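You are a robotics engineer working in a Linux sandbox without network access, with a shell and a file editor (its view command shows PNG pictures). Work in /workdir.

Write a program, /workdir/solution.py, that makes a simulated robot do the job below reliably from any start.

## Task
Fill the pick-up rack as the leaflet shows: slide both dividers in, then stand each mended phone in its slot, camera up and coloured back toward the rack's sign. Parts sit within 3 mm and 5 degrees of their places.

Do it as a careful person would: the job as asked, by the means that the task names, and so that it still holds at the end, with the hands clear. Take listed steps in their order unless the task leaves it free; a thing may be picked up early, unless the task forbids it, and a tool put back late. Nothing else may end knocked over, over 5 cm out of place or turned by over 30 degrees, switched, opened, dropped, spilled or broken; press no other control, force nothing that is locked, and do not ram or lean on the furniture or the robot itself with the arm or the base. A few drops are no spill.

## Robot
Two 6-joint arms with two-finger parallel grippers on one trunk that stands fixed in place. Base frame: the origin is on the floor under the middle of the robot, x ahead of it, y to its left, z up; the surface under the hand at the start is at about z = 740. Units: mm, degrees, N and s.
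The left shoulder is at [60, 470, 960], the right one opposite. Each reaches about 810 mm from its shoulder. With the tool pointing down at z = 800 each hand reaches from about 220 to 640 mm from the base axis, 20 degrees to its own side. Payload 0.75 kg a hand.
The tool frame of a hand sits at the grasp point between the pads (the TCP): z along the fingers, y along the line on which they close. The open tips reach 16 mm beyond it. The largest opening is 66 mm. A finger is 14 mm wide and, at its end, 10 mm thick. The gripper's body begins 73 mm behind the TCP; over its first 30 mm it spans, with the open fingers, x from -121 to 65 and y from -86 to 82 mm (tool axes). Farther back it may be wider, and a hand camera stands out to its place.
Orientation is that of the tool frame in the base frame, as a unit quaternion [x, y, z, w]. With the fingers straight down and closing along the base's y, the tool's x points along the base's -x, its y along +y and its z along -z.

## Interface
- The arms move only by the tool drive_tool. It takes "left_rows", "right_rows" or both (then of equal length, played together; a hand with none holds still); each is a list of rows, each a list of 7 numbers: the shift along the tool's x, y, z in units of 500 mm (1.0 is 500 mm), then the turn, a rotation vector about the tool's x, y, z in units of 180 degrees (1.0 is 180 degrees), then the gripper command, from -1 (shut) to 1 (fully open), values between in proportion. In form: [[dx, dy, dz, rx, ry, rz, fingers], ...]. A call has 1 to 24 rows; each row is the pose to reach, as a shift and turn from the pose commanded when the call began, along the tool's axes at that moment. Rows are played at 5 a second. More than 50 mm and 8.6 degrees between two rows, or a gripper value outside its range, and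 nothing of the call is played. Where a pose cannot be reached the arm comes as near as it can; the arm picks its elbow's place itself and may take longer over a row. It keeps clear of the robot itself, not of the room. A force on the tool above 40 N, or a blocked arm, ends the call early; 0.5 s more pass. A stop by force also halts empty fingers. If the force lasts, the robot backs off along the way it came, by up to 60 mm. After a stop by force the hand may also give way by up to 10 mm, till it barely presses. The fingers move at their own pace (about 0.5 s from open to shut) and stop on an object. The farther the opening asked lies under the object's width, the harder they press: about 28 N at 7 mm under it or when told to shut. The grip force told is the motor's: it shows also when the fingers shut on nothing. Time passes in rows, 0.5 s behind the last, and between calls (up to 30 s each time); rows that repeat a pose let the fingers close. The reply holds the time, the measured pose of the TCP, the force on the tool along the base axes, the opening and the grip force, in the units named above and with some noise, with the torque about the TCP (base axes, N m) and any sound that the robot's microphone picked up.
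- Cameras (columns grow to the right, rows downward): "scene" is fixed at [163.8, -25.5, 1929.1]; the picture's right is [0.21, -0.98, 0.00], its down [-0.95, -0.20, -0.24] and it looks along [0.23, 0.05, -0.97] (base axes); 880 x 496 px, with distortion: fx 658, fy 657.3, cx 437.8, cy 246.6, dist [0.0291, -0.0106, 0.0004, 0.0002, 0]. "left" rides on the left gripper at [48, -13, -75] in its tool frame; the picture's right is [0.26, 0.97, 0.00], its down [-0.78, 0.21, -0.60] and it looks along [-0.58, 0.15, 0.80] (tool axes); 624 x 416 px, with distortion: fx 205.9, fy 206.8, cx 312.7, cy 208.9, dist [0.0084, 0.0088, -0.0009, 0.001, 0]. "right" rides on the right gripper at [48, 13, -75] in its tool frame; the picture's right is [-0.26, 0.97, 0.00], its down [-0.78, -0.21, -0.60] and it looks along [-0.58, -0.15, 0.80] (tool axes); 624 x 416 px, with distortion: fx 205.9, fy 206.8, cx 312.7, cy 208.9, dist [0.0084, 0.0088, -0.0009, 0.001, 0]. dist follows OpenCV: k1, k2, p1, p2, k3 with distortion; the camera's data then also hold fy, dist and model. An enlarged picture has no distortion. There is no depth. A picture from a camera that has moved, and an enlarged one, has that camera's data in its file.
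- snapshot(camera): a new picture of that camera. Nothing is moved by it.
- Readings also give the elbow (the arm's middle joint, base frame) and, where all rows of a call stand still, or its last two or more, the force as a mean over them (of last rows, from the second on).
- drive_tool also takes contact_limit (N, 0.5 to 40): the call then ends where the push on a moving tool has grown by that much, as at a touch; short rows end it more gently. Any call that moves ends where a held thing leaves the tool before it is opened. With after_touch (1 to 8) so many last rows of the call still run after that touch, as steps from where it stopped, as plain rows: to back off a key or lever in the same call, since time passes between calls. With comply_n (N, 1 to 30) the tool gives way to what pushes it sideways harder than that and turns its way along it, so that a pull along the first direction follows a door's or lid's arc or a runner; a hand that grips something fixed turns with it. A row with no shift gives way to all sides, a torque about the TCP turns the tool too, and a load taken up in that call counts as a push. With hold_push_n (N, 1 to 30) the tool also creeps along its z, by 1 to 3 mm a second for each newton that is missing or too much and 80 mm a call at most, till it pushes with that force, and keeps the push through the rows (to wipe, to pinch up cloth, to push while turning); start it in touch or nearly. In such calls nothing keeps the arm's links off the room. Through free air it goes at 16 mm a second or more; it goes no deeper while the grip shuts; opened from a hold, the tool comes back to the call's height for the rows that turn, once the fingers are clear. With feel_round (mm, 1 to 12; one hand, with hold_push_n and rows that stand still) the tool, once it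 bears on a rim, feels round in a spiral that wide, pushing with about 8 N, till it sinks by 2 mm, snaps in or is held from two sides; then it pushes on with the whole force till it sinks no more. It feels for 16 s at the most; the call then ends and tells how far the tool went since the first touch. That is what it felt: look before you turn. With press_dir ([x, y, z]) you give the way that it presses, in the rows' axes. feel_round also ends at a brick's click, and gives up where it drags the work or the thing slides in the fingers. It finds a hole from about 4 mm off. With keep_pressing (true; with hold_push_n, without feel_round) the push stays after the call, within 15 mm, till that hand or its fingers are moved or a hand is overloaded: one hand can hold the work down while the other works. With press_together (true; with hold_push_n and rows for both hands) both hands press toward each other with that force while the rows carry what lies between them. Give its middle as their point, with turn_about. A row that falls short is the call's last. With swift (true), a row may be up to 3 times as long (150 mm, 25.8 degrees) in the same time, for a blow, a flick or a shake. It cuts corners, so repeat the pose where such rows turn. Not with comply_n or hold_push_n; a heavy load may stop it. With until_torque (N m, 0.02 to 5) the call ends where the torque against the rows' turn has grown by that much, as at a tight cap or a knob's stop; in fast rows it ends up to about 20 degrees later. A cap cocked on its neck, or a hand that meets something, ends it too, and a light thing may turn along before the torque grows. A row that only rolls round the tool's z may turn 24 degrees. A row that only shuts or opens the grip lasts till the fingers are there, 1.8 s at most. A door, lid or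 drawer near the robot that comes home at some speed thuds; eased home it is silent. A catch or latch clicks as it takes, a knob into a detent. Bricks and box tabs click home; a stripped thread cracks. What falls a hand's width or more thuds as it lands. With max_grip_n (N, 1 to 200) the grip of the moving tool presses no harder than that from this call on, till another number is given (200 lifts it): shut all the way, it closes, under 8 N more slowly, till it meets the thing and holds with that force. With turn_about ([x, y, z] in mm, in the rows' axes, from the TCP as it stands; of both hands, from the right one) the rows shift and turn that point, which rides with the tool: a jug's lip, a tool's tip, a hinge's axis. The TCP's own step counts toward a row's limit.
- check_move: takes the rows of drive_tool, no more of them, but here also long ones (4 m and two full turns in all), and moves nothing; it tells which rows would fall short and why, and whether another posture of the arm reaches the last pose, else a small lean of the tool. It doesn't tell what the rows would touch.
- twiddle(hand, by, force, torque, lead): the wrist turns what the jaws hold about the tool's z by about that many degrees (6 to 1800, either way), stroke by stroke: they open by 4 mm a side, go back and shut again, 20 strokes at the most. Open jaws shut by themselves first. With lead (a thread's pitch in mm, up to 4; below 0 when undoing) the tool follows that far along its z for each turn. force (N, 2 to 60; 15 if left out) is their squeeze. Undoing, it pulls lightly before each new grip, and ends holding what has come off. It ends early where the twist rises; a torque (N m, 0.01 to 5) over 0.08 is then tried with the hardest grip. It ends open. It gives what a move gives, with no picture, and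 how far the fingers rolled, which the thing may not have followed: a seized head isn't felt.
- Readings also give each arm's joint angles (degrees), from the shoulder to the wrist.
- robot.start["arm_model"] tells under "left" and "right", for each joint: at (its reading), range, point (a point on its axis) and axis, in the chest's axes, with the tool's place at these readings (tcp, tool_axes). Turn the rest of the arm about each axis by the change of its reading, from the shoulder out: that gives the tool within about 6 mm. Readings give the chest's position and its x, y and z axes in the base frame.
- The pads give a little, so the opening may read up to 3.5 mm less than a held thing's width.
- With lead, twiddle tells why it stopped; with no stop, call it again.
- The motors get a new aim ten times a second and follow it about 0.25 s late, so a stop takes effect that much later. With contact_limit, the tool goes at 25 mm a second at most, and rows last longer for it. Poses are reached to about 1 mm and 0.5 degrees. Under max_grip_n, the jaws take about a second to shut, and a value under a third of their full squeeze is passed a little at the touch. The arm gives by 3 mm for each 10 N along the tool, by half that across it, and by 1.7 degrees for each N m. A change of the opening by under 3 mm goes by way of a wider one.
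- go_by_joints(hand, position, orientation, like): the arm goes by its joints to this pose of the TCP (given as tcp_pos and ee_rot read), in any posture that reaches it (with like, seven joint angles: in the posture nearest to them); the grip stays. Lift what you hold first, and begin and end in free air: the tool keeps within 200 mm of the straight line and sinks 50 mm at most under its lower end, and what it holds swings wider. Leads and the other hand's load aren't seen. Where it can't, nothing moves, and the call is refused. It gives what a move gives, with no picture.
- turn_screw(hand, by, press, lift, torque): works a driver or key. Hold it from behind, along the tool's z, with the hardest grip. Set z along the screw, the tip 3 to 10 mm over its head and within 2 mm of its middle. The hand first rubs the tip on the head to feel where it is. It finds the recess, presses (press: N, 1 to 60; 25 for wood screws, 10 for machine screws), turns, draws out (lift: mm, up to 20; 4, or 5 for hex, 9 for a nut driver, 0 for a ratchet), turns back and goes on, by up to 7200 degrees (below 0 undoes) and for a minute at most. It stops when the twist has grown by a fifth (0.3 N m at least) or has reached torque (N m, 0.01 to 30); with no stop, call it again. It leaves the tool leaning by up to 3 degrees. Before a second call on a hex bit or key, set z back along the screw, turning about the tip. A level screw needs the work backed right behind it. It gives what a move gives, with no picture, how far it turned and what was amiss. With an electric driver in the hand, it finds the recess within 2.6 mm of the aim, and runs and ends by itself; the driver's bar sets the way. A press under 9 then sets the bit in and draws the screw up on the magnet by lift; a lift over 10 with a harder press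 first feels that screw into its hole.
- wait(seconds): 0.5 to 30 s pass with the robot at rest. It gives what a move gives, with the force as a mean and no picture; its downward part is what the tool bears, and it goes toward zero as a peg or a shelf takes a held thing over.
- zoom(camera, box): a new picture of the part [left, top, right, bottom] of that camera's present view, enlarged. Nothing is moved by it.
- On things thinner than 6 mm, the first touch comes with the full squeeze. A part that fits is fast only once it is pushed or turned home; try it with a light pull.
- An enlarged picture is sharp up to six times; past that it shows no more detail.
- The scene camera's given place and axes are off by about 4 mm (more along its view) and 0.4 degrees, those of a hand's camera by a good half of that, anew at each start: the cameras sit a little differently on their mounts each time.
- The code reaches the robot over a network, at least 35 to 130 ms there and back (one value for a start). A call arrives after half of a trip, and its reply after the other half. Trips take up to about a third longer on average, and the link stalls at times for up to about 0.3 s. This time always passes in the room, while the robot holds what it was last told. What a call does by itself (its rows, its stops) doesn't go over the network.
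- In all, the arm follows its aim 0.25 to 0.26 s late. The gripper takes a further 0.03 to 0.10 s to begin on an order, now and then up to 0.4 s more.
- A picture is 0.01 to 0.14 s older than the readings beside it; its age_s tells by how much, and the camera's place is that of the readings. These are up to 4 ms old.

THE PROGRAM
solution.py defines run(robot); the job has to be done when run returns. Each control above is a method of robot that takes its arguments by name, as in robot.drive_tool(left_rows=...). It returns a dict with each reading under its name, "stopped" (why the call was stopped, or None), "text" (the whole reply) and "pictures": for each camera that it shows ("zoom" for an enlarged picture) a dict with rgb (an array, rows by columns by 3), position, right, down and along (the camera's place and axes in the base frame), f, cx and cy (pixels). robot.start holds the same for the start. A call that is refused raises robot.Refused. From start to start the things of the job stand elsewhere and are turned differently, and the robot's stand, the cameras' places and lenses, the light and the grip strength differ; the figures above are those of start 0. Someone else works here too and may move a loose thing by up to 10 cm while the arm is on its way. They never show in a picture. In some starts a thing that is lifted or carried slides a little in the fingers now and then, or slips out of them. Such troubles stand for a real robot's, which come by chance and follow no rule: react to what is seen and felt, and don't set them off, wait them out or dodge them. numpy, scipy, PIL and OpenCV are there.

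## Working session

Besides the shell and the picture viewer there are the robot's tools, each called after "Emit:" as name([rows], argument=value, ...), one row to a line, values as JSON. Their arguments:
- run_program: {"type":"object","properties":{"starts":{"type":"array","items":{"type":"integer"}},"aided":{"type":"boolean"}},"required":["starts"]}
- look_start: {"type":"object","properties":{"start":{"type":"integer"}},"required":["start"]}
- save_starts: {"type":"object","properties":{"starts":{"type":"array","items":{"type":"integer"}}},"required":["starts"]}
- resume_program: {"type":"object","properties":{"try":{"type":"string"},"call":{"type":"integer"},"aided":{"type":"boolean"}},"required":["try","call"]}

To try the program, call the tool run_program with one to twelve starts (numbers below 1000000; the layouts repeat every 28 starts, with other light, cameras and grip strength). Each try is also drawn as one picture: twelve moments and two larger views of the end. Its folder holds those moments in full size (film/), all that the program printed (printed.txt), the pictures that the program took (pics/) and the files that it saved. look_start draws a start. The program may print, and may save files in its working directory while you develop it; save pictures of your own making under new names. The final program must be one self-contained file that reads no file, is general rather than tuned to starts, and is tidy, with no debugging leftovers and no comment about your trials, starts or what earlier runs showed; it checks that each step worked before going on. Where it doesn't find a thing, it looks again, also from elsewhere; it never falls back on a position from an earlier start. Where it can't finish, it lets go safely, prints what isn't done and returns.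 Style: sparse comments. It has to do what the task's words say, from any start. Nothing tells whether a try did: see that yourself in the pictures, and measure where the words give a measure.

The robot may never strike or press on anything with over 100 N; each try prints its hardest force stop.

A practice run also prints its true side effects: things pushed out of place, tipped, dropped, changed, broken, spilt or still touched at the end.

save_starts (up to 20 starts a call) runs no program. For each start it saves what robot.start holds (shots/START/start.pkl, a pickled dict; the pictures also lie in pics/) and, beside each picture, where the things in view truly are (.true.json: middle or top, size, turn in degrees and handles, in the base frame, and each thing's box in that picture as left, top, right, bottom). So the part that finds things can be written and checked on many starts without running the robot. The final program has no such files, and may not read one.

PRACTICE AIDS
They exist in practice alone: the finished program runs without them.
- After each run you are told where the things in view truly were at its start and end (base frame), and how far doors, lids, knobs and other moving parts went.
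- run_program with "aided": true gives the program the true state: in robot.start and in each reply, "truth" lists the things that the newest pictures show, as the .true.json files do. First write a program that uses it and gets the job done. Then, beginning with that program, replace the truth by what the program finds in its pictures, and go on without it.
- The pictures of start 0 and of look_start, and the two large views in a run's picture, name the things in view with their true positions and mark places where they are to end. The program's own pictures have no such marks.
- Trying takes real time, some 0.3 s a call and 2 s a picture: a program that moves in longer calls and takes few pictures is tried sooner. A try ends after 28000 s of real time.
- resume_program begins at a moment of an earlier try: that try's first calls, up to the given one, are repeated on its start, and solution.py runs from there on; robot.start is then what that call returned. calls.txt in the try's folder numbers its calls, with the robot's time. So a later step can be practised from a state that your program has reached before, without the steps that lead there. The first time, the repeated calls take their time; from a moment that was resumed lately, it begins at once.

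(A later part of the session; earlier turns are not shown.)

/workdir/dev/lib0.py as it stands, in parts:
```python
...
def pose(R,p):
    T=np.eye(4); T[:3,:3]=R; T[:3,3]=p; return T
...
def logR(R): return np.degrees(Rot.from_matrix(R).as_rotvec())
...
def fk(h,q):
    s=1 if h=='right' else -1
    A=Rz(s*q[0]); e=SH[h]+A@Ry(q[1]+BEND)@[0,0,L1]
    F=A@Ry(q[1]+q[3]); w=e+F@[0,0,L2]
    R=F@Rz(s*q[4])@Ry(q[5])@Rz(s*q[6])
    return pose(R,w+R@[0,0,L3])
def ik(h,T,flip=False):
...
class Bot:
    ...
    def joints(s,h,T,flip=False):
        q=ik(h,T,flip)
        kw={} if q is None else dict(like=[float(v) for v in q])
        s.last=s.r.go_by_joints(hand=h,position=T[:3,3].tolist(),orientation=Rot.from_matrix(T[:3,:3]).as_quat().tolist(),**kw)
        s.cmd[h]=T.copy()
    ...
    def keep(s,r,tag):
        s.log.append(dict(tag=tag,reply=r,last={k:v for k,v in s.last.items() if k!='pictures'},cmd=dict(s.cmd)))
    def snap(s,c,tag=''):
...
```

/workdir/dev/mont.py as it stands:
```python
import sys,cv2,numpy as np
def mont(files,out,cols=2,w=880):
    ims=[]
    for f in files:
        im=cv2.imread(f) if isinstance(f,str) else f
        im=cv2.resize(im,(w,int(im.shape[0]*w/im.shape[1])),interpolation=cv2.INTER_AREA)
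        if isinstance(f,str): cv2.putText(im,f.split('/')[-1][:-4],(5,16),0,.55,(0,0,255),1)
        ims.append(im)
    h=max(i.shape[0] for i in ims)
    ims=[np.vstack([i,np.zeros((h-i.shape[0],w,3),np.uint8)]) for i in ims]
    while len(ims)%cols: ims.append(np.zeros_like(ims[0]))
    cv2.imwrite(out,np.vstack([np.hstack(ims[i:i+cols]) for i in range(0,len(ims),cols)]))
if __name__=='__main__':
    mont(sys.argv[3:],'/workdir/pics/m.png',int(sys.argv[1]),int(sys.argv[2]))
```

```bash
cd /workdir/dev; grep reach ../runs/004_start0/printed.txt | cut -c1-200; cat > an2.py <<'E'
from lib0 import *
np.set_printoptions(suppress=True,linewidth=200,precision=2)
L=pickle.load(open('../runs/004_start0/log.pkl','rb'))
h='right'
def rd(l): return pose(Rot.from_quat(l[h+'_ee_rot']).as_matrix(), l[h+'_tcp_pos'])
cur=None; out={}
for e in L:
    if e['tag'].startswith('j '):
        _,pi,j,d=e['tag'].split(); j=int(j)
        qc=ik(h,e['cmd'][h]); qr=ik(h,rd(e['last'])); qj=np.array(e['last'][h+'_joint angles'])
        out.setdefault((pi,j),[]).append((float(d),qr[j]-qc[j]+float(d),qj[j]-qc[j]+float(d),e['last'][h+'_wrist_force'][0]))
for k,v in out.items():
    v=np.array(v); print(k)
    if k==('0',0): print('  cmd',v[:,0])
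    print('  ik ',v[:,1]); #print('  qj ',v[:,2])
for e in L:
    if e['tag'] in('start','wait'):
        qc=ik(h,e['cmd'][h]); qr=ik(h,rd(e['last'])); qj=np.array(e['last'][h+'_joint angles']); print(e['tag'],qr-qc,qj-qc)
for e in L:
    if e['tag'][0]=='v':
        qc=ik(h,e['cmd'][h]); qr=ik(h,rd(e['last'])); qj=np.array(e['last'][h+'_joint angles']); F=fk(h,qj); D=rd(e['last']); print(e['tag'],qj-qc,D[:3,3]-F[:3,3],logR(D[:3,:3]@F[:3,:3].T))
E
python3 an2.py
```

```text
reach right t 192.8 cmd [ 600. -470.  850.] dp [-1.4 -0.2 -2. ] dr [0.2 1.3 0.2] F [-25.6, -0.5, -0.1] w 66.2 0.0 q [-0.1, 44.9, 0.0, 61.0, 0.2, 75.3, -0.4] None
reach right t 193.8 cmd [ 620. -470.  850.] dp [-2.   0.5 -0.7] dr [0.2 1.3 0.2] F [-28.8, -1.2, -0.2] w 66.2 0.0 q [-0.1, 50.3, 0.0, 50.9, 0.2, 80.1, -0.4] None
reach right t 194.6 cmd [ 630. -470.  850.] dp [-0.5  0.4 -2.4] dr [0.2 1.3 0.2] F [-31.0, -0.1, -1.0] w 66.2 0.0 q [-0.1, 53.3, 0.0, 45.0, 0.2, 82.9, -0.3] None
reach right t 195.3 cmd [ 640. -470.  850.] dp [-1.6  1.1 -2.6] dr [0.2 1.3 0.2] F [-32.3, -0.2, -1.8] w 66.2 0.0 q [-0.1, 57.0, 0.0, 37.9, 0.2, 86.3, -0.3] None
reach right t 196.3 cmd [ 645. -470.  850.] dp [-1.3  0.3 -3.2] dr [0.2 1.3 0.2] F [-35.1, 0.1, -0.5] w 66.2 0.0 q [-0.1, 59.3, 0.0, 33.4, 0.2, 88.5, -0.3] None
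reach right t 197.1 cmd [ 650. -470.  850.] dp [-0.4  0.8 -1. ] dr [0.2 1.1 0.2] F [-31.7, -0.2, -1.3] w 66.2 0.0 q [-0.1, 62.2, 0.0, 27.5, 0.2, 91.4, -0.3] None
reach right t 197.9 cmd [ 655. -470.  850.] dp [-2.1  0.1 -4.2] dr [0.1 1.7 0.3] F [-16.0, -0.4, 1.1] w 66.2 0.1 q [-0.1, 68.2, 0.0, 16.2, 0.2, 97.4, -0.3] None
reach right t 198.6 cmd [ 660. -470.  850.] dp [-3.6 -0.9  0.5] dr [0.2 0.6 0.2] F [-9.4, -1.1, 2.0] w 66.2 0.1 q [-0.1, 68.9, 0.0, 13.9, 0.2, 97.9, -0.3] None
reach right t 199.9 cmd [ 640. -470.  850.] dp [-15.2   0.7 -29. ] dr [0.1 4.2 0.2] F [11.4, 1.2, -6.7] w 66.2 0.1 q [-0.1, 57.8, 0.0, 41.9, 0.2, 84.7, -0.3] None
reach right t 201.1 cmd [ 600. -470.  850.] dp [ -7.5   0.6 -19.9] dr [0.1 2.7 0.1] F [27.6, 0.6, -3.8] w 66.2 0.1 q [0.0, 46.0, 0.0, 62.7, 0.1, 74.2, -0.2] None
('0', 0)
  cmd [ 2.   2.3  2.6  2.3  2.   1.7  1.4  1.1  0.8  0.5  0.  -2.  -1.7 -1.4 -1.1 -0.8 -0.5  0. ]
  ik  [ 1.59  2.24  2.49  2.5   2.01  1.66  1.33  0.99  0.96  0.51 -0.01 -2.08 -2.02 -1.43 -1.17 -0.98 -0.43 -0.3 ]
('0', 1)
  ik  [2.23 2.63 3.22 3.33 3.24 3.23 3.27 3.26 3.14 3.15 2.69 0.38 0.45 0.4  0.37 0.29 0.27 0.17]
('0', 3)
  ik  [ 2.05  2.06  2.67  2.33  2.41  2.26  2.36  1.42  1.39  1.21  0.67 -0.62 -1.32 -1.09 -0.78  0.16 -0.13  0.86]
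('0', 4)
  ik  [ 1.65  1.77  2.41  2.41  2.1   1.87  1.5   1.24  1.24  0.77  0.05 -1.88 -1.88 -1.44 -1.44 -0.94 -0.94 -0.43]
('0', 5)
  ik  [ 1.32  1.58  2.29  2.33  2.15  2.2   1.11  1.15  0.45  0.49 -0.13 -1.87 -2.03 -2.03 -1.43 -1.53 -0.82 -1.05]
('0', 6)
  ik  [ 1.76  2.01  2.01  2.01  2.01  1.64  1.65  1.42  1.14  0.64  0.4  -2.08 -1.92 -1.91 -1.83 -0.72 -0.54 -0.43]
('1', 0)
  ik  [ 2.18  2.49  2.62  2.51  2.3   1.66  1.54  1.08  1.12  0.45 -0.11 -1.78 -1.71 -1.73 -1.2  -1.04 -0.44  0.12]
('1', 1)
  ik  [ 2.03  2.1   2.56  2.45  2.2   2.3   2.41  2.4   2.35  2.25  1.92 -0.08 -0.24 -0.24  0.06  0.04  0.   -0.25]
('1', 3)
  ik  [ 1.86  2.39  2.65  2.67  2.55  2.67  2.17  1.65  1.57  1.27  0.92 -0.92 -1.4  -1.39 -1.18 -1.03 -0.52  0.27]
('1', 4)
  ik  [ 1.58  1.8   1.68  1.71  1.27  1.78  1.33  0.62  0.64  0.46 -0.04 -1.82 -1.64 -1.47 -1.3  -1.04 -1.09  0.05]
('1', 5)
  ik  [ 1.79  1.84  2.25  2.22  2.22  2.24  1.95  1.49  1.28  0.83  0.86 -1.94 -2.09 -1.24 -0.21 -0.16  0.74  1.13]
('1', 6)
  ik  [ 1.9   2.55  3.69  3.1   1.45  1.46  0.77  0.72  1.26  1.28  0.75 -1.43 -1.41 -0.6  -0.74 -0.71 -0.66 -0.74]
start [0.14 0.08 0.   1.04 0.08 0.28 0.21] [0.05 0.22 0.   0.76 0.1  0.32 0.05]
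wait [ 0.07  0.58  0.    0.69 -0.   -0.21 -0.42] [ 0.05  0.82  0.    0.46 -0.   -0.18 -0.35]
wait [ 0.06  0.59  0.    0.65 -0.   -0.18 -0.43] [ 0.05  0.82  0.    0.46 -0.   -0.08 -0.35]
wait [ 0.06  0.59  0.    0.65 -0.   -0.18 -0.43] [ 0.05  0.82  0.    0.46 -0.   -0.08 -0.35]
start [-0.15  1.92  0.   -0.33 -0.56  0.35  0.29] [-0.09  1.91  0.   -0.35 -0.58  0.46  0.29]
wait [-0.17  0.38  0.   -0.51 -0.08  1.04 -0.64] [-0.29  0.61  0.   -0.85 -0.18  1.36 -0.61]
wait [-0.08  0.39  0.   -0.54 -0.36  1.01 -0.28] [-0.29  0.61  0.   -0.95 -0.18  1.36 -0.61]
wait [-0.1   0.45  0.   -0.66 -0.51  1.27  0.16] [-0.29  0.61  0.   -0.95 -0.38  1.46 -0.11]
v0 [-0.2   0.14  0.   -1.45 -0.01  1.84  0.2 ] [-0.94 -1.21  0.01] [ 0.06  0.03 -0.1 ]
v1 [-0.21  0.57  0.   -0.82  0.67  1.25 -1.04] [0.   0.03 1.12] [ 0.1  -0.04 -0.08]
v2 [ 0.3   2.59  0.   -1.63 -0.75  1.71  0.3 ] [ 0.38 -0.26  0.32] [ 0.02 -0.02 -0.07]
v3 [-0.25  2.13  0.   -1.44  0.22  2.06 -0.51] [ 0.03  0.3  -0.65] [ 0.   -0.01  0.07]
v4 [ 0.21  0.05  0.   -0.27 -1.12  0.92  1.18] [-0.69  0.45  1.2 ] [ 0.03  0.01 -0.09]
v5 [-0.22  0.59  0.   -0.99  0.41  1.19 -1.01] [ 0.42 -0.85 -0.51] [ 0.1  -0.04 -0.16]
v6 [ 0.12  2.77  0.   -1.64 -0.03  1.73  0.21] [-0.87 -0.16  0.24] [-0.02  0.02 -0.17]
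v7 [-0.19  0.72  0.   -1.2   0.18  1.31 -1.26] [-0.63 -0.04  0.87] [ 0.06 -0.02  0.06]
v8 [ 0.07  2.59  0.   -1.51  0.07  1.58 -0.31] [-0.75 -0.74 -0.25] [ 0.03 -0.01 -0.05]
v9 [ 0.04  2.64  0.   -1.68 -0.16  1.61  0.16] [-0.96  0.35  0.43] [ 0.15 -0.02  0.05]
v10 [ 0.2   0.15  0.   -0.4  -1.01  1.55  0.98] [-1.36  0.07  0.68] [ 0.2   0.05 -0.02]
v11 [-0.22  2.59  0.   -1.51  0.45  1.29 -0.97] [ 0.21 -1.75  0.96] [-0.12  0.09 -0.07]
v12 [-0.04  1.89  0.   -1.07 -0.55  1.56  0.45] [ 0.16 -0.53  0.02] [ 0.03  0.04 -0.07]
v13 [-0.26  0.2   0.   -0.42  0.86  1.01 -1.12] [-0.7   0.04 -0.21] [ 0.09 -0.02 -0.05]
v14 [ 0.04  2.02  0.   -1.46 -0.58  1.89  0.7 ] [ 0.61 -0.62  0.24] [0.12 0.06 0.05]
v15 [-0.26  0.15  0.   -0.21  0.63  0.71 -1.19] [ 0.45 -0.22  0.59] [ 0.06 -0.04  0.05]
v16 [ 0.21  2.88  0.   -1.78 -0.78  1.7   0.79] [0.46 0.13 1.53] [ 0.02 -0.02 -0.11]
v17 [-0.3   2.3   0.   -1.39  0.76  1.31 -0.44] [-0.37 -0.22  0.31] [-0.04  0.06 -0.01]
v18 [-0.32  1.88  0.   -1.24  0.95  1.02 -1.38] [ 0.6  -0.36 -0.11] [0.07 0.04 0.05]
v19 [-0.01  0.78  0.   -1.26  0.01  1.45 -0.28] [-0.17  0.73  1.06] [-0.02 -0.07 -0.02]
v20 [ 0.06  0.57  0.   -1.52 -0.5   1.5   0.1 ] [-0.69 -0.3   0.23] [-0.08 -0.03 -0.02]
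v21 [ 0.06  1.96  0.   -1.2  -1.32  1.59  1.65] [-0.77 -0.72 -0.74] [-0.04  0.1   0.06]
v22 [-0.22  0.58  0.   -0.82  0.56  0.89 -1.05] [-0.71  0.78  0.8 ] [ 0.09 -0.12 -0.04]
v23 [-0.01  2.17  0.   -1.18  1.83  1.38 -1.66] [-0.21  0.73  0.19] [ 0.07 -0.08 -0.02]
v24 [ 0.22  0.66  0.   -1.13 -0.58  1.15  0.41] [ 1.    0.13 -1.  ] [ 0.12 -0.   -0.08]
v25 [-0.27  1.27  0.   -1.81 -0.37  1.54  0.67] [-0.03  0.8   1.31] [-0.13  0.03  0.03]
v26 [-0.26  2.38  0.   -1.3   0.61  1.38 -1.03] [-0.21 -0.58  0.88] [ 0.03 -0.1  -0.04]
v27 [-0.03  0.53  0.   -0.94  0.29  1.05 -1.01] [-0.86 -1.9  -0.59] [-0.1   0.04 -0.21]
v28 [ 0.17  2.7   0.   -1.53 -0.68  1.34  1.24] [ 0.95 -0.52  0.98] [ 0.14 -0.09  0.05]
v29 [-0.26  0.55  0.   -0.82  0.55  1.07 -1.25] [-1.18 -0.04 -0.34] [ 0.03 -0.01  0.06]
```

```bash
cd /workdir/dev; cat > an2b.py <<'E'
from lib0 import *
np.set_printoptions(suppress=True,linewidth=200,precision=1)
L=pickle.load(open('../runs/004_start0/log.pkl','rb'))
h='right'
def rd(l): return pose(Rot.from_quat(l[h+'_ee_rot']).as_matrix(), l[h+'_tcp_pos'])
for e in L:
    if e['tag'].startswith(('j 1 1','j 1 5','j 1 6')) :
        C=e['cmd'][h]; qc=ik(h,C);D=rd(e['last']); qj=np.array(e['last'][h+'_joint angles'])
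        print(e['tag'].ljust(11),(qj-qc)[[0,1,3,4,5,6]],D[:3,3]-C[:3,3],logR(D[:3,:3]@C[:3,:3].T),e['last'][h+'_wrist_force'])
print(qc)
E
python3 an2b.py
```

```text
j 1 1 2     [ 0.1  0.   0.2 -0.6 -0.   0.6] [ 0.  -1.4 -1.3] [-0.4  0.1 -0.2] [-3.1, -1.7, 2.2]
j 1 1 2.3   [ 0.1 -0.1  0.2 -0.5 -0.1  0.5] [-0.9 -1.5 -0.8] [-0.3 -0.1 -0.1] [-0.2, 0.3, 5.5]
j 1 1 2.6   [ 0.1 -0.1  0.2 -0.5 -0.1  0.5] [ 0.3 -1.6 -1.6] [-0.3 -0.1 -0.3] [-1.4, -2.2, 2.1]
j 1 1 2.3   [ 0.1  0.2  0.2 -0.7  0.2  0.6] [-1.4 -2.2 -4.1] [-0.7  0.4  0. ] [-3.6, -4.6, -2.2]
j 1 1 2.0   [ 0.2  0.5  0.2 -0.7  0.5  0.6] [-3.1 -2.2 -5.6] [-1.   0.7 -0. ] [-6.5, -5.5, -5.2]
j 1 1 1.7   [ 0.1  0.8  0.2 -0.2  0.5  0.2] [-3.6 -0.3 -7.3] [-0.9  1.   0.1] [-4.8, -3.1, -3.6]
j 1 1 1.4   [ 0.1  1.1  0.2  0.1  0.4 -0.1] [-3.2  0.2 -9. ] [-1.1  1.4  0.2] [1.0, 2.4, -0.3]
j 1 1 1.1   [ 0.1  1.4  0.1  0.1  0.5 -0.1] [ -3.1   0.3 -11. ] [-1.3  1.6  0.2] [-2.1, -0.8, -5.8]
j 1 1 0.8   [ 0.1  1.7  0.1 -0.4  0.3  0.5] [ -2.1  -0.3 -13.6] [-1.5  1.6 -0.2] [5.0, 2.8, -3.3]
j 1 1 0.5   [0.1 1.9 0.1 0.  0.3 0.1] [ -1.7  -0.2 -14.7] [-1.4  1.9  0. ] [6.2, 7.8, -3.3]
j 1 1 0     [ 0.2  2.1  0.1 -0.6  0.3  0.4] [ -1.8  -0.1 -16.2] [-1.9  1.7  0. ] [5.4, 4.6, -5.5]
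j 1 1 -2    [ 0.1  1.9  0.1 -0.1  0.3 -0.1] [ -0.9   1.2 -14.8] [-1.5  1.7  0.1] [6.2, 7.4, -1.8]
j 1 1 -1.7  [ 0.2  1.5  0.1 -0.4  0.2  0.6] [ -0.5  -0.3 -12.6] [-1.3  1.4 -0.3] [6.8, 4.7, -0.6]
j 1 1 -1.4  [ 0.2  1.2  0.2 -0.4 -0.3  0.6] [ 0.9 -0.5 -9.4] [-0.8  0.9 -0.3] [7.6, 6.4, 2.8]
j 1 1 -1.1  [ 0.2  0.9  0.2 -0.2 -0.  -0.1] [-0.3  2.  -7.9] [-0.8  0.7  0.2] [2.0, 2.4, -0.5]
j 1 1 -0.8  [ 0.2  0.6  0.2 -0.2 -0.  -0.1] [-0.6  1.7 -5.9] [-0.6  0.5  0.2] [3.8, 2.8, 2.7]
j 1 1 -0.5  [ 0.2  0.3  0.2 -0.2 -0.1  0.1] [-0.5  1.5 -3.7] [-0.4  0.1 -0.1] [1.0, 0.6, 4.3]
j 1 1 0     [ 0.1  0.1  0.2 -0.2 -0.1 -0. ] [-1.7 -1.8 -1.9] [-0.2  0.   0.1] [-3.9, -0.8, 2.6]
j 1 5 2     [ 0.   0.5  0.1  0.2 -0.2 -0.6] [ 0.5  0.1 -3.6] [-0.3  0.2  0.2] [1.7, 1.9, 2.3]
j 1 5 2.3   [ 0.   0.5  0.2 -0.1 -0.3 -0.2] [ 0.7 -0.1 -4.7] [-0.4  0.1  0. ] [5.3, 3.5, 3.4]
j 1 5 2.6   [-0.1  0.5  0.2  0.2 -0.3 -0.2] [ 0.1 -0.  -4.8] [-0.2  0.4 -0.1] [1.2, 3.6, 1.1]
j 1 5 2.3   [-0.1  0.5  0.2  0.   0.2 -0.2] [-1.  -0.9 -5.6] [-0.5  0.6  0.1] [-5.5, -2.4, -1.2]
j 1 5 2.0   [-0.1  0.5  0.2  0.   0.5 -0.2] [-1.7 -1.3 -6.1] [-0.6  0.8  0.2] [-3.3, -1.1, 0.3]
j 1 5 1.7   [-0.1  0.5  0.2  0.   0.8 -0.2] [-2.5 -1.7 -6.5] [-0.8  1.   0.3] [-2.5, -2.8, 0.3]
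j 1 5 1.4   [ 0.   0.5  0.2 -0.5  0.5  0.4] [-0.5 -2.5 -5.8] [-1.   0.8 -0. ] [1.0, -1.4, 1.1]
j 1 5 1.1   [ 0.   0.5  0.2 -0.1  0.7  0.1] [-3.5 -1.3 -7.2] [-0.8  1.   0.3] [-2.5, -1.6, 0.9]
j 1 5 0.8   [ 0.   0.5  0.2 -0.2  0.8 -0. ] [-2.3 -2.9 -7.8] [-1.1  0.9  0.3] [-1.9, -1.8, -0.4]
j 1 5 0.5   [ 0.1  0.5  0.1 -0.3  0.3  0.3] [-1.  -1.3 -5.1] [-0.6  0.8 -0. ] [3.1, 0.6, 0.4]
j 1 5 0     [ 0.1  0.5  0.1 -0.3  0.8  0.3] [-2.3 -2.  -5.9] [-1.   1.1  0.1] [-4.5, -5.4, -2.1]
j 1 5 -2    [ 0.1  0.6  0.1 -0.2  0.3 -0. ] [-1.6 -0.4 -6.5] [-0.8  0.6  0.1] [0.1, 1.6, 2.8]
j 1 5 -1.7  [ 0.1  0.6  0.1 -0.1 -0.1 -0. ] [-0.6  0.2 -5.8] [-0.4  0.3  0.1] [2.2, 2.0, 2.4]
j 1 5 -1.4  [ 0.1  0.6  0.1 -0.5  0.3  0.4] [-1.5 -2.1 -6.4] [-0.9  0.6 -0. ] [-2.4, -3.0, -2.5]
j 1 5 -1.1  [ 0.2  0.6 -0.3 -1.   1.   0.9] [-1.3 -2.8 -5. ] [-1.1  0.8 -0. ] [-4.8, -4.7, -6.7]
j 1 5 -0.8  [ 0.2  0.6 -0.3 -1.   0.8  1. ] [-0.4 -2.2 -4.1] [-0.9  0.6 -0.1] [-5.6, -4.9, -6.6]
j 1 5 -0.5  [ 0.2  0.6 -0.6 -1.2  1.3  1.3] [-1.3 -1.  -3.3] [-1.1  1.  -0.1] [-5.4, -6.6, -6.4]
j 1 5 0     [ 0.2  0.6 -0.7 -0.9  1.5  0.8] [-1.5  1.5 -3.5] [-1.2  0.9  0.1] [-6.3, -4.8, -4.4]
j 1 6 2     [ 0.2  0.6 -0.7 -0.5  1.3 -0. ] [-1.2  1.1 -2. ] [-0.8  0.6  0.6] [-2.5, -1.5, -1.8]
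j 1 6 2.3   [ 0.1  0.6 -0.7 -0.5  1.3  0.1] [-1.1  1.1 -1.8] [-0.9  0.7  0.5] [-4.3, -3.8, -3.9]
j 1 6 2.6   [ 0.1  0.6 -0.8 -0.5  1.3  0.7] [-1.   1.2 -1.7] [-0.6  0.9 -0.2] [-1.4, -1.3, -0.4]
j 1 6 2.3   [ 0.   0.6 -0.8 -0.5  1.3  0.7] [-1.1  0.2 -1.3] [-0.7  0.9 -0. ] [-5.7, -1.5, -4.2]
j 1 6 2.0   [-0.3  0.6 -0.8 -0.1  1.5 -0.1] [ 0.5 -2.5 -1.2] [-0.7  0.9  0.2] [-4.9, -2.2, -3.7]
j 1 6 1.7   [-0.3  0.6 -0.8 -0.2  1.5  0.3] [ 0.7 -2.7 -1.1] [-0.7  1.   0. ] [-1.6, -1.8, -2.2]
j 1 6 1.4   [-0.3  0.6 -0.8  0.   1.6 -0.1] [ 0.4 -2.6 -1. ] [-0.8  1.1  0.3] [-4.0, -2.5, -3.1]
j 1 6 1.1   [-0.3  0.6 -0.9 -0.2  1.6  0.3] [ 0.6 -2.7 -1. ] [-0.7  1.2  0. ] [-1.7, -2.3, -2.0]
j 1 6 0.8   [-0.3  0.6 -0.9 -0.3  1.4  0.2] [0.8 0.  0.4] [-0.7  0.6  0.1] [-1.3, 1.5, -2.9]
j 1 6 0.5   [-0.3  0.6 -0.9 -0.4  1.5  0.4] [ 0.8 -0.3  0.3] [-0.8  0.9 -0.1] [-1.2, -1.7, -2.8]
j 1 6 0     [-0.3  0.6 -0.9 -0.3  1.6  0.3] [ 0.4 -0.1  0.3] [-0.7  0.9 -0.1] [-1.5, 0.5, -2.6]
j 1 6 -2    [-0.3  0.6 -0.9 -0.4  1.5  0.5] [ 0.7 -0.2  0.4] [-0.7  1.  -0.1] [1.5, 1.5, 2.1]
j 1 6 -1.7  [-0.3  0.6 -0.9 -0.4  1.5  0.2] [ 0.7 -0.1  0.4] [-0.8  0.9  0.2] [1.4, 1.3, 1.0]
j 1 6 -1.4  [-0.2  0.6 -0.9 -0.9  1.5  0.7] [ 0.9 -1.3 -0.8] [-1.   0.7 -0.1] [-1.0, -1.8, -1.7]
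j 1 6 -1.1  [-0.2  0.6 -0.9 -0.6  1.5  0.3] [ 0.7 -1.3 -0.7] [-0.8  0.7  0. ] [2.1, 1.3, 2.2]
j 1 6 -0.8  [-0.2  0.6 -0.9 -0.6  1.4  0.1] [ 1.  -1.  -0.5] [-0.9  0.6  0.3] [2.5, 1.4, 1.7]
j 1 6 -0.5  [-0.2  0.6 -0.9 -0.3  1.4 -0.2] [ 0.8 -0.8 -0.3] [-0.8  0.7  0.4] [-3.9, -2.1, -4.0]
j 1 6 0     [-0.2  0.6 -0.9 -0.2  1.4 -0.6] [ 0.8 -0.8 -0.2] [-0.7  0.3  0.7] [-2.0, -1.5, -1.1]
[ 41.9 -10.6   0.  120.6  17.   37.6 -28.6]
```

```bash
cd /workdir/dev; cat > top.py <<'E'
from lib0 import *
from mont import mont
ims=[]
for s in range(12):
    d=pickle.load(open(f'../shots/{s}/start.pkl','rb')); p=d['pictures']['scene']
    X,Y=np.meshgrid(np.arange(1000,200,-2.5),np.arange(750,-700,-2.5),indexing='ij')
    P=np.stack([X,Y,np.full_like(X,740)],-1).reshape(-1,3)-p['position']
    C=np.c_[P@p['right'],P@p['down'],P@p['along']]
    u,_=cv2.projectPoints(C,np.zeros(3),np.zeros(3),np.array([[p['f'],0,p['cx']],[0,p['fy'],p['cy']],[0,0,1]]),p['dist'])
    u=u.reshape(*X.shape,2).astype(np.float32)
    im=cv2.remap(p['rgb'][:,:,::-1].copy(),u[...,0],u[...,1],cv2.INTER_LINEAR)
    for x in (300,500,700,800,900): cv2.line(im,(0,int((1000-x)/2.5)),(600,int((1000-x)/2.5)),(0,0,255),1); cv2.putText(im,str(x),(0,int((1000-x)/2.5)),0,.4,(0,0,255))
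    for y in (400,0,-400): cv2.line(im,(int((750-y)/2.5),0),(int((750-y)/2.5),400),(255,0,0),1)
    cv2.putText(im,str(s),(540,310),0,.7,(0,255,255),2)
    ims.append(im)
mont(ims,'/workdir/pics/m.png',3,580)
E
python3 top.py
```

```text
(no output)
```

View /workdir/pics/m.png

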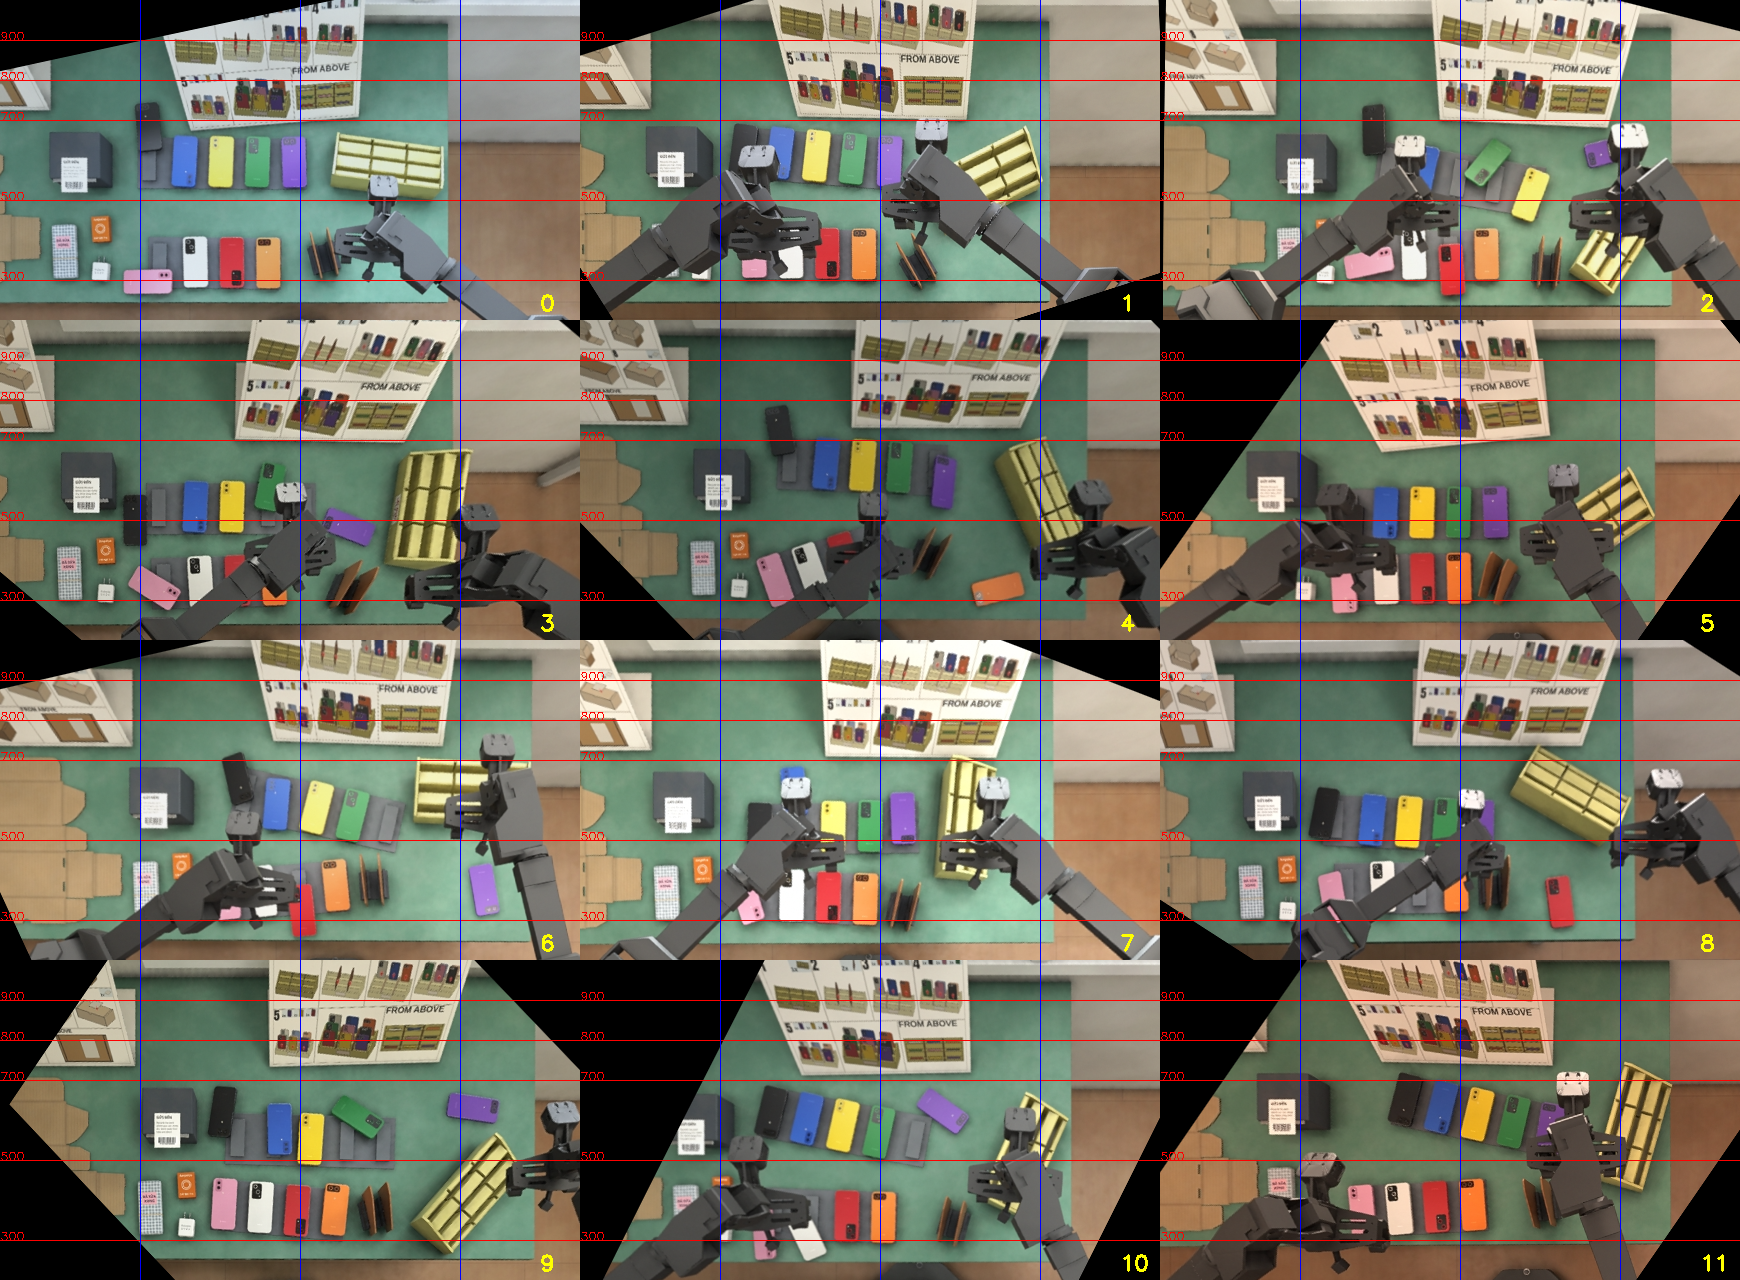

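```bash
cd /workdir/dev; cat > p1_geom.py <<'E'
import cv2
import numpy as np
from scipy.ndimage import gaussian_filter1d
from scipy.optimize import least_squares, linear_sum_assignment
from scipy.spatial import ConvexHull
from scipy.spatial.transform import Rotation

# ---------------------------------------------------------------- poses


def rot(vector):
    return cv2.Rodrigues(np.radians(np.asarray(vector, float)))[0]


def rx(angle):
    return rot([angle, 0, 0])


def ry(angle):
    return rot([0, angle, 0])


def rz(angle):
    return rot([0, 0, angle])


def rotvec(R):
    return np.degrees(Rotation.from_matrix(R[:3, :3]).as_rotvec())


def pose(R=None, p=(0, 0, 0)):
    T = np.eye(4)
    if R is not None:
        T[:3, :3] = R
    T[:3, 3] = p
    return T


def shift(x=0.0, y=0.0, z=0.0):
    return pose(None, (x, y, z))


def inv(T):
    return pose(T[:3, :3].T, -T[:3, :3].T @ T[:3, 3])


def apply(T, points):
    return np.asarray(points, float) @ T[:3, :3].T + T[:3, 3]


def twist(d):
    return pose(rot(d[3:]), d[:3])


def untwist(T):
    return np.r_[T[:3, 3], rotvec(T)]


def apart(A, B):
    return np.linalg.norm(A[:3, 3] - B[:3, 3]), np.linalg.norm(rotvec(A[:3, :3].T @ B[:3, :3]))


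def between(A, B, share):
    turn = rot(share * rotvec(A[:3, :3].T @ B[:3, :3]))
    return pose(A[:3, :3] @ turn, A[:3, 3] + share * (B[:3, 3] - A[:3, 3]))


def heading(T):
    return np.degrees(np.arctan2(T[1, 0], T[0, 0]))


def unit(v):
    return v / (np.linalg.norm(v, axis=-1, keepdims=True) + 1e-12)


def wrap(angle):
    return (angle + 180) % 360 - 180


# ---------------------------------------------------------------- solids


def box(x0, x1, y0, y1, z0, z1):
    return np.array([(x, y, z) for x in (x0, x1) for y in (y0, y1) for z in (z0, z1)], float)


def prism(outline, x0, x1):
    return np.array([(x, y, z) for x in (x0, x1) for y, z in outline], float)


class Solid:
    """A union of convex pieces."""

    def __init__(self, pieces):
        self.points = np.vstack(pieces)
        planes, edges = [], []
        for piece in pieces:
            hull = ConvexHull(piece)
            eq = hull.equations
            planes.append(eq[np.unique(eq.round(4) + 0.0, axis=0, return_index=True)[1]])
            for i, corners in enumerate(hull.simplices):
                for k, j in enumerate(hull.neighbors[i]):
                    if j > i and eq[i, :3] @ eq[j, :3] < 0.99:
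                        edges.append(np.vstack([piece[np.delete(corners, k)], eq[i, :3], eq[j, :3]]))
        self.pieces = planes
        self.edges = np.array(edges)
        self.planes = np.vstack(planes)
        self.first = np.cumsum([0] + [len(p) for p in planes])

    def cast(self, origin, rays):
        """Distance factor and plane number of the first hit of each ray (inf and -1 for none)."""
        rays = np.ascontiguousarray(rays.T, np.float32)
        best = np.full(rays.shape[1], np.inf, np.float32)
        face = np.full(rays.shape[1], -1)
        for planes, first in zip(self.pieces, self.first):
            height = (planes[:, :3] @ origin + planes[:, 3]).astype(np.float32)
            front = np.flatnonzero(height > 0)
            if not len(front):
                continue
            rate = (-planes[:, :3].T / np.where(abs(height) < 1e-6, -1e-6, height)).T.astype(np.float32) @ rays
            enter = rate[front].min(0)
            hit = np.flatnonzero((enter > np.maximum(rate[height <= 0].max(0), 1e-9)) & (enter > 1 / best))
            best[hit] = 1 / enter[hit]
            face[hit] = first + front[rate[front][:, hit].argmin(0)]
        return best, face

    def distance(self, points):
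        """Signed distance, on the short side outside corners."""
        d = self.planes[:, :3] @ points.T + self.planes[:, 3:]
        return np.maximum.reduceat(d, self.first[:-1]).min(0)
E
cat > vis0.py <<'E'
from p1_geom import *
import json
class View:
    def __init__(s,pic,T=None):
        s.f,s.c=pic['f'],np.array([pic['cx'],pic['cy']])
        U,_,V=np.linalg.svd(np.c_[pic['right'],pic['down'],pic['along']])
        s.T=pose(U@V,pic['position']); s.rgb=pic['rgb']; s.img=s.rgb.astype(np.float32)
        s.size=np.array(s.rgb.shape[1::-1])
    def pixels(s,P): return s.c+s.f*P[...,:2]/np.maximum(P[...,2:],1e-3)
    def rays(s,u): return np.concatenate([(u-s.c)/s.f,np.ones(u.shape[:-1]+(1,))],-1)
    def inside(s,u,m): return ((u>=m)&(u<=s.size-1-m)).all(-1)
    def sample(s,u,img=None):
        u=u.astype(np.float32)
        return cv2.remap(s.img if img is None else img,u[...,0],u[...,1],cv2.INTER_LINEAR,borderMode=cv2.BORDER_REPLICATE)
def hit(solid,M,rays):
    I=inv(M); t,f=solid.cast(I[:3,3],rays.reshape(-1,3)@I[:3,:3].T)
    return t.reshape(rays.shape[:-1]),f.reshape(rays.shape[:-1])
RP=dict(hf=49.5,yk=40,t=6,xd=41.5,wd=4,ws=12,pitch=40,z0=45,z1=63,z2=81,z3=90,W=58,ch=2,cv=3,cd=1.4,tw=5,H=97,L=129,zw=3.01)
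def rack(p=RP):
    g=type('P',(),p)
    out=[prism([(-g.W,0),(-g.W,g.hf),(g.yk,g.H),(g.W,g.H),(g.W,0)],a,b) for a,b in((-g.L,g.t-g.L),(g.L-g.t,g.L))]
    xs=[(g.t-g.L,-g.xd-g.wd/2),(-g.xd+g.wd/2,g.xd-g.wd/2),(g.xd+g.wd/2,g.L-g.t)]
    h=g.ws/2
    ys=[(-g.W,-g.pitch-h,g.z0),(-g.pitch+h,-h,g.z1),(h,g.pitch-h,g.z2),(g.pitch+h,g.W,g.z3)]
    for a,b in xs:
        for c,d,z in ys:
            out.append(np.vstack([box(a,b,c,d,0,z-g.cv),box(a+g.cd,b-g.cd,c+g.ch,d-g.ch,z-1,z)]))
    out+=[box(-g.L+1,g.L-1,-g.W+.01,g.tw-g.W,0,g.z0-g.zw),box(-g.L+1,g.L-1,g.W-g.tw,g.W-.01,0,g.z3-g.zw),box(-g.L+1,g.L-1,-g.W+1,g.W-1,0,5)]
    return Solid(out)
def finger(side,w,grow=0):
    P=np.array([(x*s,side*(w/2+y),z) for s in(-1,1) for x,y,z in[(5+grow,-grow,17+grow),(5+grow,4+grow,17+grow),(30+grow,-grow,-45),(30+grow,26+grow,-45),(30+grow,-grow,-70),(30+grow,26+grow,-70)]])
    return P
def edge_points(view,solid,M,blockers,spacing):
    E=solid.edges; o=inv(M)[:3,3]
    E=E[((E[:,2:]*(o-E[:,:1])).sum(-1)>0).any(1)]
    A,B=apply(M,E[:,0]),apply(M,E[:,1])
    n=np.clip(np.linalg.norm(view.pixels(A)-view.pixels(B),axis=1)/spacing,0,60).astype(int)
    i=np.repeat(np.arange(len(E)),n); k=np.concatenate([(np.arange(m)+.5)/m for m in n if m]+[[]])[:,None]
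    X=E[i,0]*(1-k)+E[i,1]*k; D=unit(E[i,1]-E[i,0]); P=apply(M,X); u=view.pixels(P)
    ok=(P[:,2]>20)&view.inside(u,4)
    ok&=hit(solid,M,P)[0]>1-.6/np.linalg.norm(P,axis=1)
    for s,T in blockers: ok&=hit(s,T,P)[0]>1
    t=unit(view.pixels(apply(M,X+.1*D))-u)
    return X[ok],u[ok],np.c_[-t[:,1],t[:,0]][ok],i[ok]
def shades(solid):
    n=solid.planes[:,:3]; d=-solid.planes[:,3]
    outer=((abs(n[:,0])>.99)&(d>128))|((abs(n[:,1])>.99)&(d>57))
    key=np.c_[np.round(n*2.4),outer]
    _,first,cls=np.unique(key,axis=0,return_index=True,return_inverse=True)
    nz=n[first,2]
    prior=np.where(nz>.85,1,np.where(nz>.2,.78,np.where(outer[first],.66,.52)))
    return cls.ravel(),prior
def rack_match(view,solid,M,blockers,step,reach,learn,spacing=7):
    X,u,n,_=edge_points(view,solid,M,blockers,spacing)
    half=4
    fine=(np.arange(-3*half-1,3*half+2))/3*step
    rays=view.rays(u[:,None]+fine[:,None]*n[:,None])
    t,f=hit(solid,M,rays); ok=np.ones(len(u),bool)
    for s,T in blockers: ok&=~(hit(s,T,rays[:,::13])[0]<t[:,::13]).any(1)
    X,u,n,f=X[ok],u[ok],n[ok],f[ok]
    cls,prior=shades(solid); c=np.where(f<0,len(prior),cls[f])
    o=np.arange(-half-reach,half+reach+1)*step
    img=cv2.GaussianBlur(view.img,(0,0),.55*step)
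    tang=np.c_[n[:,1],-n[:,0]]
    real=sum(view.sample(u[:,None]+o[:,None]*n[:,None]+k*tang[:,None],img) for k in(-2,0,2))/3
    mid=real[:,reach:reach+2*half+1]; cm=c[:,1::3]
    top=np.percentile(mid[cm<len(prior)],80,axis=0)
    col=np.vstack([prior[:,None]**[1,1,1.6]*top,[0,0,0]])
    if learn:
        pure=(c[:,:-2:3]==cm)&(c[:,2::3]==cm)
        for k in range(len(prior)):
            m=pure&(cm==k)
            if m.sum()>15: col[k]=np.median(mid[m],0)
    bg=cm==len(prior)
    far=np.where(bg[:,:1],real[:,0],real[:,-1])
    tm=np.where((c==len(prior))[...,None],far[:,None],col[c])
    tm=gaussian_filter1d(tm,2.4,axis=1,mode='nearest')[:,1::3]
    gt=np.diff(tm,axis=1)*np.hanning(2*half+4)[2:-2,None]**.5; gr=np.diff(real,axis=1)
    W=np.lib.stride_tricks.sliding_window_view(gr,2*half,axis=1)
    et=np.sqrt((gt**2).sum((1,2)))
    sc=np.einsum('nsck,nkc->ns',W,gt)/(et[:,None]+3)/np.sqrt((W**2).sum((2,3))+(.6*et[:,None])**2+16)
    ok=et>7
    return X[ok],u[ok],n[ok],sc[ok],np.arange(-reach,reach+1)*step
def peaks(sc,offs):
    a,b,c=sc[:,:-2],sc[:,1:-1],sc[:,2:]
    is_=(b>a)&(b>=c)&(b>.25)
    pos=offs[1:-1]+(offs[1]-offs[0])*.5*(a-c)/np.minimum(a-2*b+c,-1e-6)
    return np.where(is_,pos,0),np.where(is_,b,0)
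def jac(view,M,X,n):
    P=apply(M,X); z=P[:,2:]
    g=view.f*np.c_[n/z,-(n*P[:,:2]).sum(1,keepdims=True)/z**2]@M[:3,:3]
    return np.c_[g,np.radians(np.cross(X,g))]
def solve(view,M,X,u,n,sc,offs,sig0,sig1,info=None):
    pos,val=peaks(sc,offs)
    for sig in np.geomspace(sig0,sig1,8):
        cur=((view.pixels(apply(M,X))-u)*n).sum(1)
        e=pos-cur[:,None]; w=val**3*np.exp(-.5*(e/sig)**2)
        tot=w.sum(1); r=(w*e).sum(1)/(tot+1e-9); wt=tot/(tot+.05)
        J=jac(view,M,X,n); H=J.T@(J*wt[:,None])
        M=M@twist(np.linalg.solve(H+np.eye(6)*.5,J.T@(wt*r)))
    return M,wt,r,H
def rack_coarse(view,solid,M,blockers,rng):
    X,u,n,_=edge_points(view,solid,M,blockers,9)
    k=3.
    cls,prior=shades(solid)
    f=hit(solid,M,view.rays(u[:,None]+np.array([-4,4])[:,None]*n[:,None]))[1]
    b=np.where(f<0,.3,prior[cls[f]]); con=b[:,1]-b[:,0]
    g=np.log(cv2.GaussianBlur(view.img[...,0],(0,0),2.5)+20)
    G=np.dstack([cv2.Sobel(g,cv2.CV_32F,1,0),cv2.Sobel(g,cv2.CV_32F,0,1)])/8
    G=G/(np.linalg.norm(G,axis=2,keepdims=True)+.015)
    best=(-1e9,); R0=view.rays(u); a=np.arange(-rng,rng+.1,np.degrees(k/view.f))
    for roll in np.arange(-4.5,4.6,1.5):
        Rr=rz(roll); ax=unit(R0.mean(0)); Rr=rot(ax*roll)
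        ex=unit(np.cross([0,1,0],ax)); ey=np.cross(ax,ex)
        P=R0@Rr.T; u0=view.pixels(P)
        dx=(view.pixels(P@rot(ex).T)-view.pixels(P@rot(-ex).T))/2; dy=(view.pixels(P@rot(ey).T)-view.pixels(P@rot(-ey).T))/2
        A,B=[v.ravel() for v in np.meshgrid(a,a)]
        U=u0+A[:,None,None]*dx+B[:,None,None]*dy
        s=((view.sample(U,G)*n).sum(-1)*view.inside(U,0))@con
        i=s.argmax()
        if s[i]>best[0]: best=(s[i],rot(A[i]*ex+B[i]*ey)@Rr)
    return pose(best[1])@M
def fit_rack(view,solid,M,blockers,coarse=7):
    if coarse: M=rack_coarse(view,solid,M,blockers,coarse)
    for step,reach,learn in((2.5,6,0),(1.6,5,0),(1,5,1),(1,3,1)):
        X,u,n,sc,offs=rack_match(view,solid,M,blockers,step,reach,learn)
        M,wt,r,H=solve(view,M,X,u,n,sc,offs,step*reach*.6,step*.8)
    return M,wt,r,H
def draw(view,solid,M,blockers,k=2,im=None,col=(0,0,255)):
    X,u,n,_=edge_points(view,solid,M,blockers,3)
    if im is None: im=cv2.resize(view.rgb[:,:,::-1],None,fx=k,fy=k,interpolation=cv2.INTER_CUBIC)
    for p in u: cv2.circle(im,tuple(((p+.5)*k*8-4).astype(int).tolist()),6,col,-1,cv2.LINE_AA,3)
    return im
E
cat > an3.py <<'E'
from vis0 import *
import pickle,time
from mont import mont
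np.set_printoptions(suppress=True,linewidth=200,precision=1)
L=[e for e in pickle.load(open('../runs/004_start0/log.pkl','rb')) if e['tag'][0]=='v']
RK=pose(rz(83),[576,-218,740]); S=rack(); F=Solid([finger(s,66,2) for s in(-1,1)])
ims=[];out=[]
for e in L:
    v=View(e['reply']['pictures']['zoom']); l=e['last']; T=pose(Rotation.from_quat(l['right_ee_rot']).as_matrix(),l['right_tcp_pos'])
    C=inv(T)@v.T; t0=time.time()
    bl=[(F,inv(C))]
    M,wt,r,H=fit_rack(v,S,inv(v.T)@RK,bl)
    Tt=RK@inv(M)@inv(C)
    print(e['tag'],len(wt),round(wt.mean(),2),round(np.sqrt((wt*r*r).sum()/wt.sum()),2),Tt[:3,3]-T[:3,3],rotvec(Tt[:3,:3]@T[:3,:3].T),round(time.time()-t0,1))
    ims.append(draw(v,S,M,bl)); out.append((v,M,bl,T,C,l))
pickle.dump(out,open('views4.pkl','wb'))
mont(ims[:4],'/workdir/pics/m.png',2,900)
E
python3 an3.py
```

```text
v0 775 0.8 0.52 [ 3.1  1.6 -0.6] [ 3.2 -0.2 -2.5] 0.8
v1 1202 0.74 0.47 [-0.9  1.7 -6.5] [ 3.5 -0.4 -1.7] 1.1
v2 860 0.81 0.52 [ 2.9  1.4 -2. ] [ 2.9 -0.6 -2.5] 0.5
v3 694 0.79 0.56 [ 2.1 -0.8 -1.5] [ 3.  -0.7 -2.9] 0.8
v4 965 0.8 0.43 [ 5.  -1.8  0.8] [ 2.5 -0.4 -2.9] 0.6
v5 1012 0.83 0.5 [-2.4 -1.1 -4.8] [ 3.8 -0.5 -1.2] 0.6
v6 908 0.69 0.55 [ 0.2  1.5 -1. ] [ 3.4  0.3 -2. ] 0.5
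v7 850 0.8 0.51 [-2.9  1.1 -5.3] [ 3.4 -0.5 -1.5] 0.6
v8 661 0.78 0.55 [-1.3  2.8 -3.9] [ 3.2 -0.6 -2.2] 0.4
v9 916 0.76 0.49 [ 1.6  1.5 -1.9] [ 3.4 -0.3 -2.2] 0.7
v10 808 0.71 0.61 [ 3.1 -0.1  0. ] [ 3.2 -0.  -2.8] 0.7
v11 972 0.78 0.46 [-0.5 -1.1 -3.6] [ 3.3 -0.6 -2. ] 0.8
v12 809 0.82 0.52 [ 1.3 -3.5  2.5] [ 3.1 -0.6 -2.9] 1.0
v13 705 0.83 0.49 [-3.4  3.3 -4.3] [ 3.4 -0.  -2. ] 0.5
v14 671 0.85 0.33 [ 2.4 -1.4  1.4] [ 3.1 -0.7 -2.8] 0.6
v15 726 0.8 0.57 [-3.7 -0.  -4.9] [ 3.7 -0.2 -1.3] 0.8
v16 1232 0.8 0.47 [ 1.7 -1.7 -0.1] [ 3.3 -0.5 -2.3] 1.0
v17 962 0.75 0.58 [-0.9  2.7 -4.7] [ 3.2  0.4 -2.2] 0.7
v18 583 0.82 0.6 [-4.4 -1.7 -5.1] [ 4.  -0.2 -1.5] 0.5
v19 834 0.66 0.77 [-3.4  3.3 -6. ] [ 2.7 -0.7 -1.8] 0.5
v20 742 0.65 0.83 [ 0.7 -2.7 -2.1] [ 4.2  0.4 -2.5] 0.5
v21 650 0.83 0.54 [ 3.9 -1.7  1.9] [ 2.9 -0.7 -3. ] 0.7
v22 500 0.84 0.44 [-5.6 -0.6 -5.7] [ 3.6  0.1 -0.9] 0.3
v23 521 0.79 0.71 [-2.7  1.4 -2.7] [ 3.5 -0.  -2.5] 0.6
v24 994 0.65 0.79 [ 4.2  0.6 -3.9] [ 3.1  0.  -1.9] 0.6
v25 941 0.56 0.86 [-7.9  2.1 -7.3] [ 4.1 -3.  -3. ] 0.6
v26 680 0.81 0.6 [-1.8  0.4 -3.1] [ 3.8  0.1 -1.7] 0.6
v27 1008 0.76 0.44 [-3.  -0.1 -5.2] [ 3.3 -0.4 -1.5] 0.6
v28 641 0.74 0.5 [ 6.2  0.1 -0.4] [ 2.  -0.2 -2.9] 0.5
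v29 822 0.85 0.46 [-5.9 -1.4 -6.6] [ 3.6 -0.3 -1.1] 0.7
```

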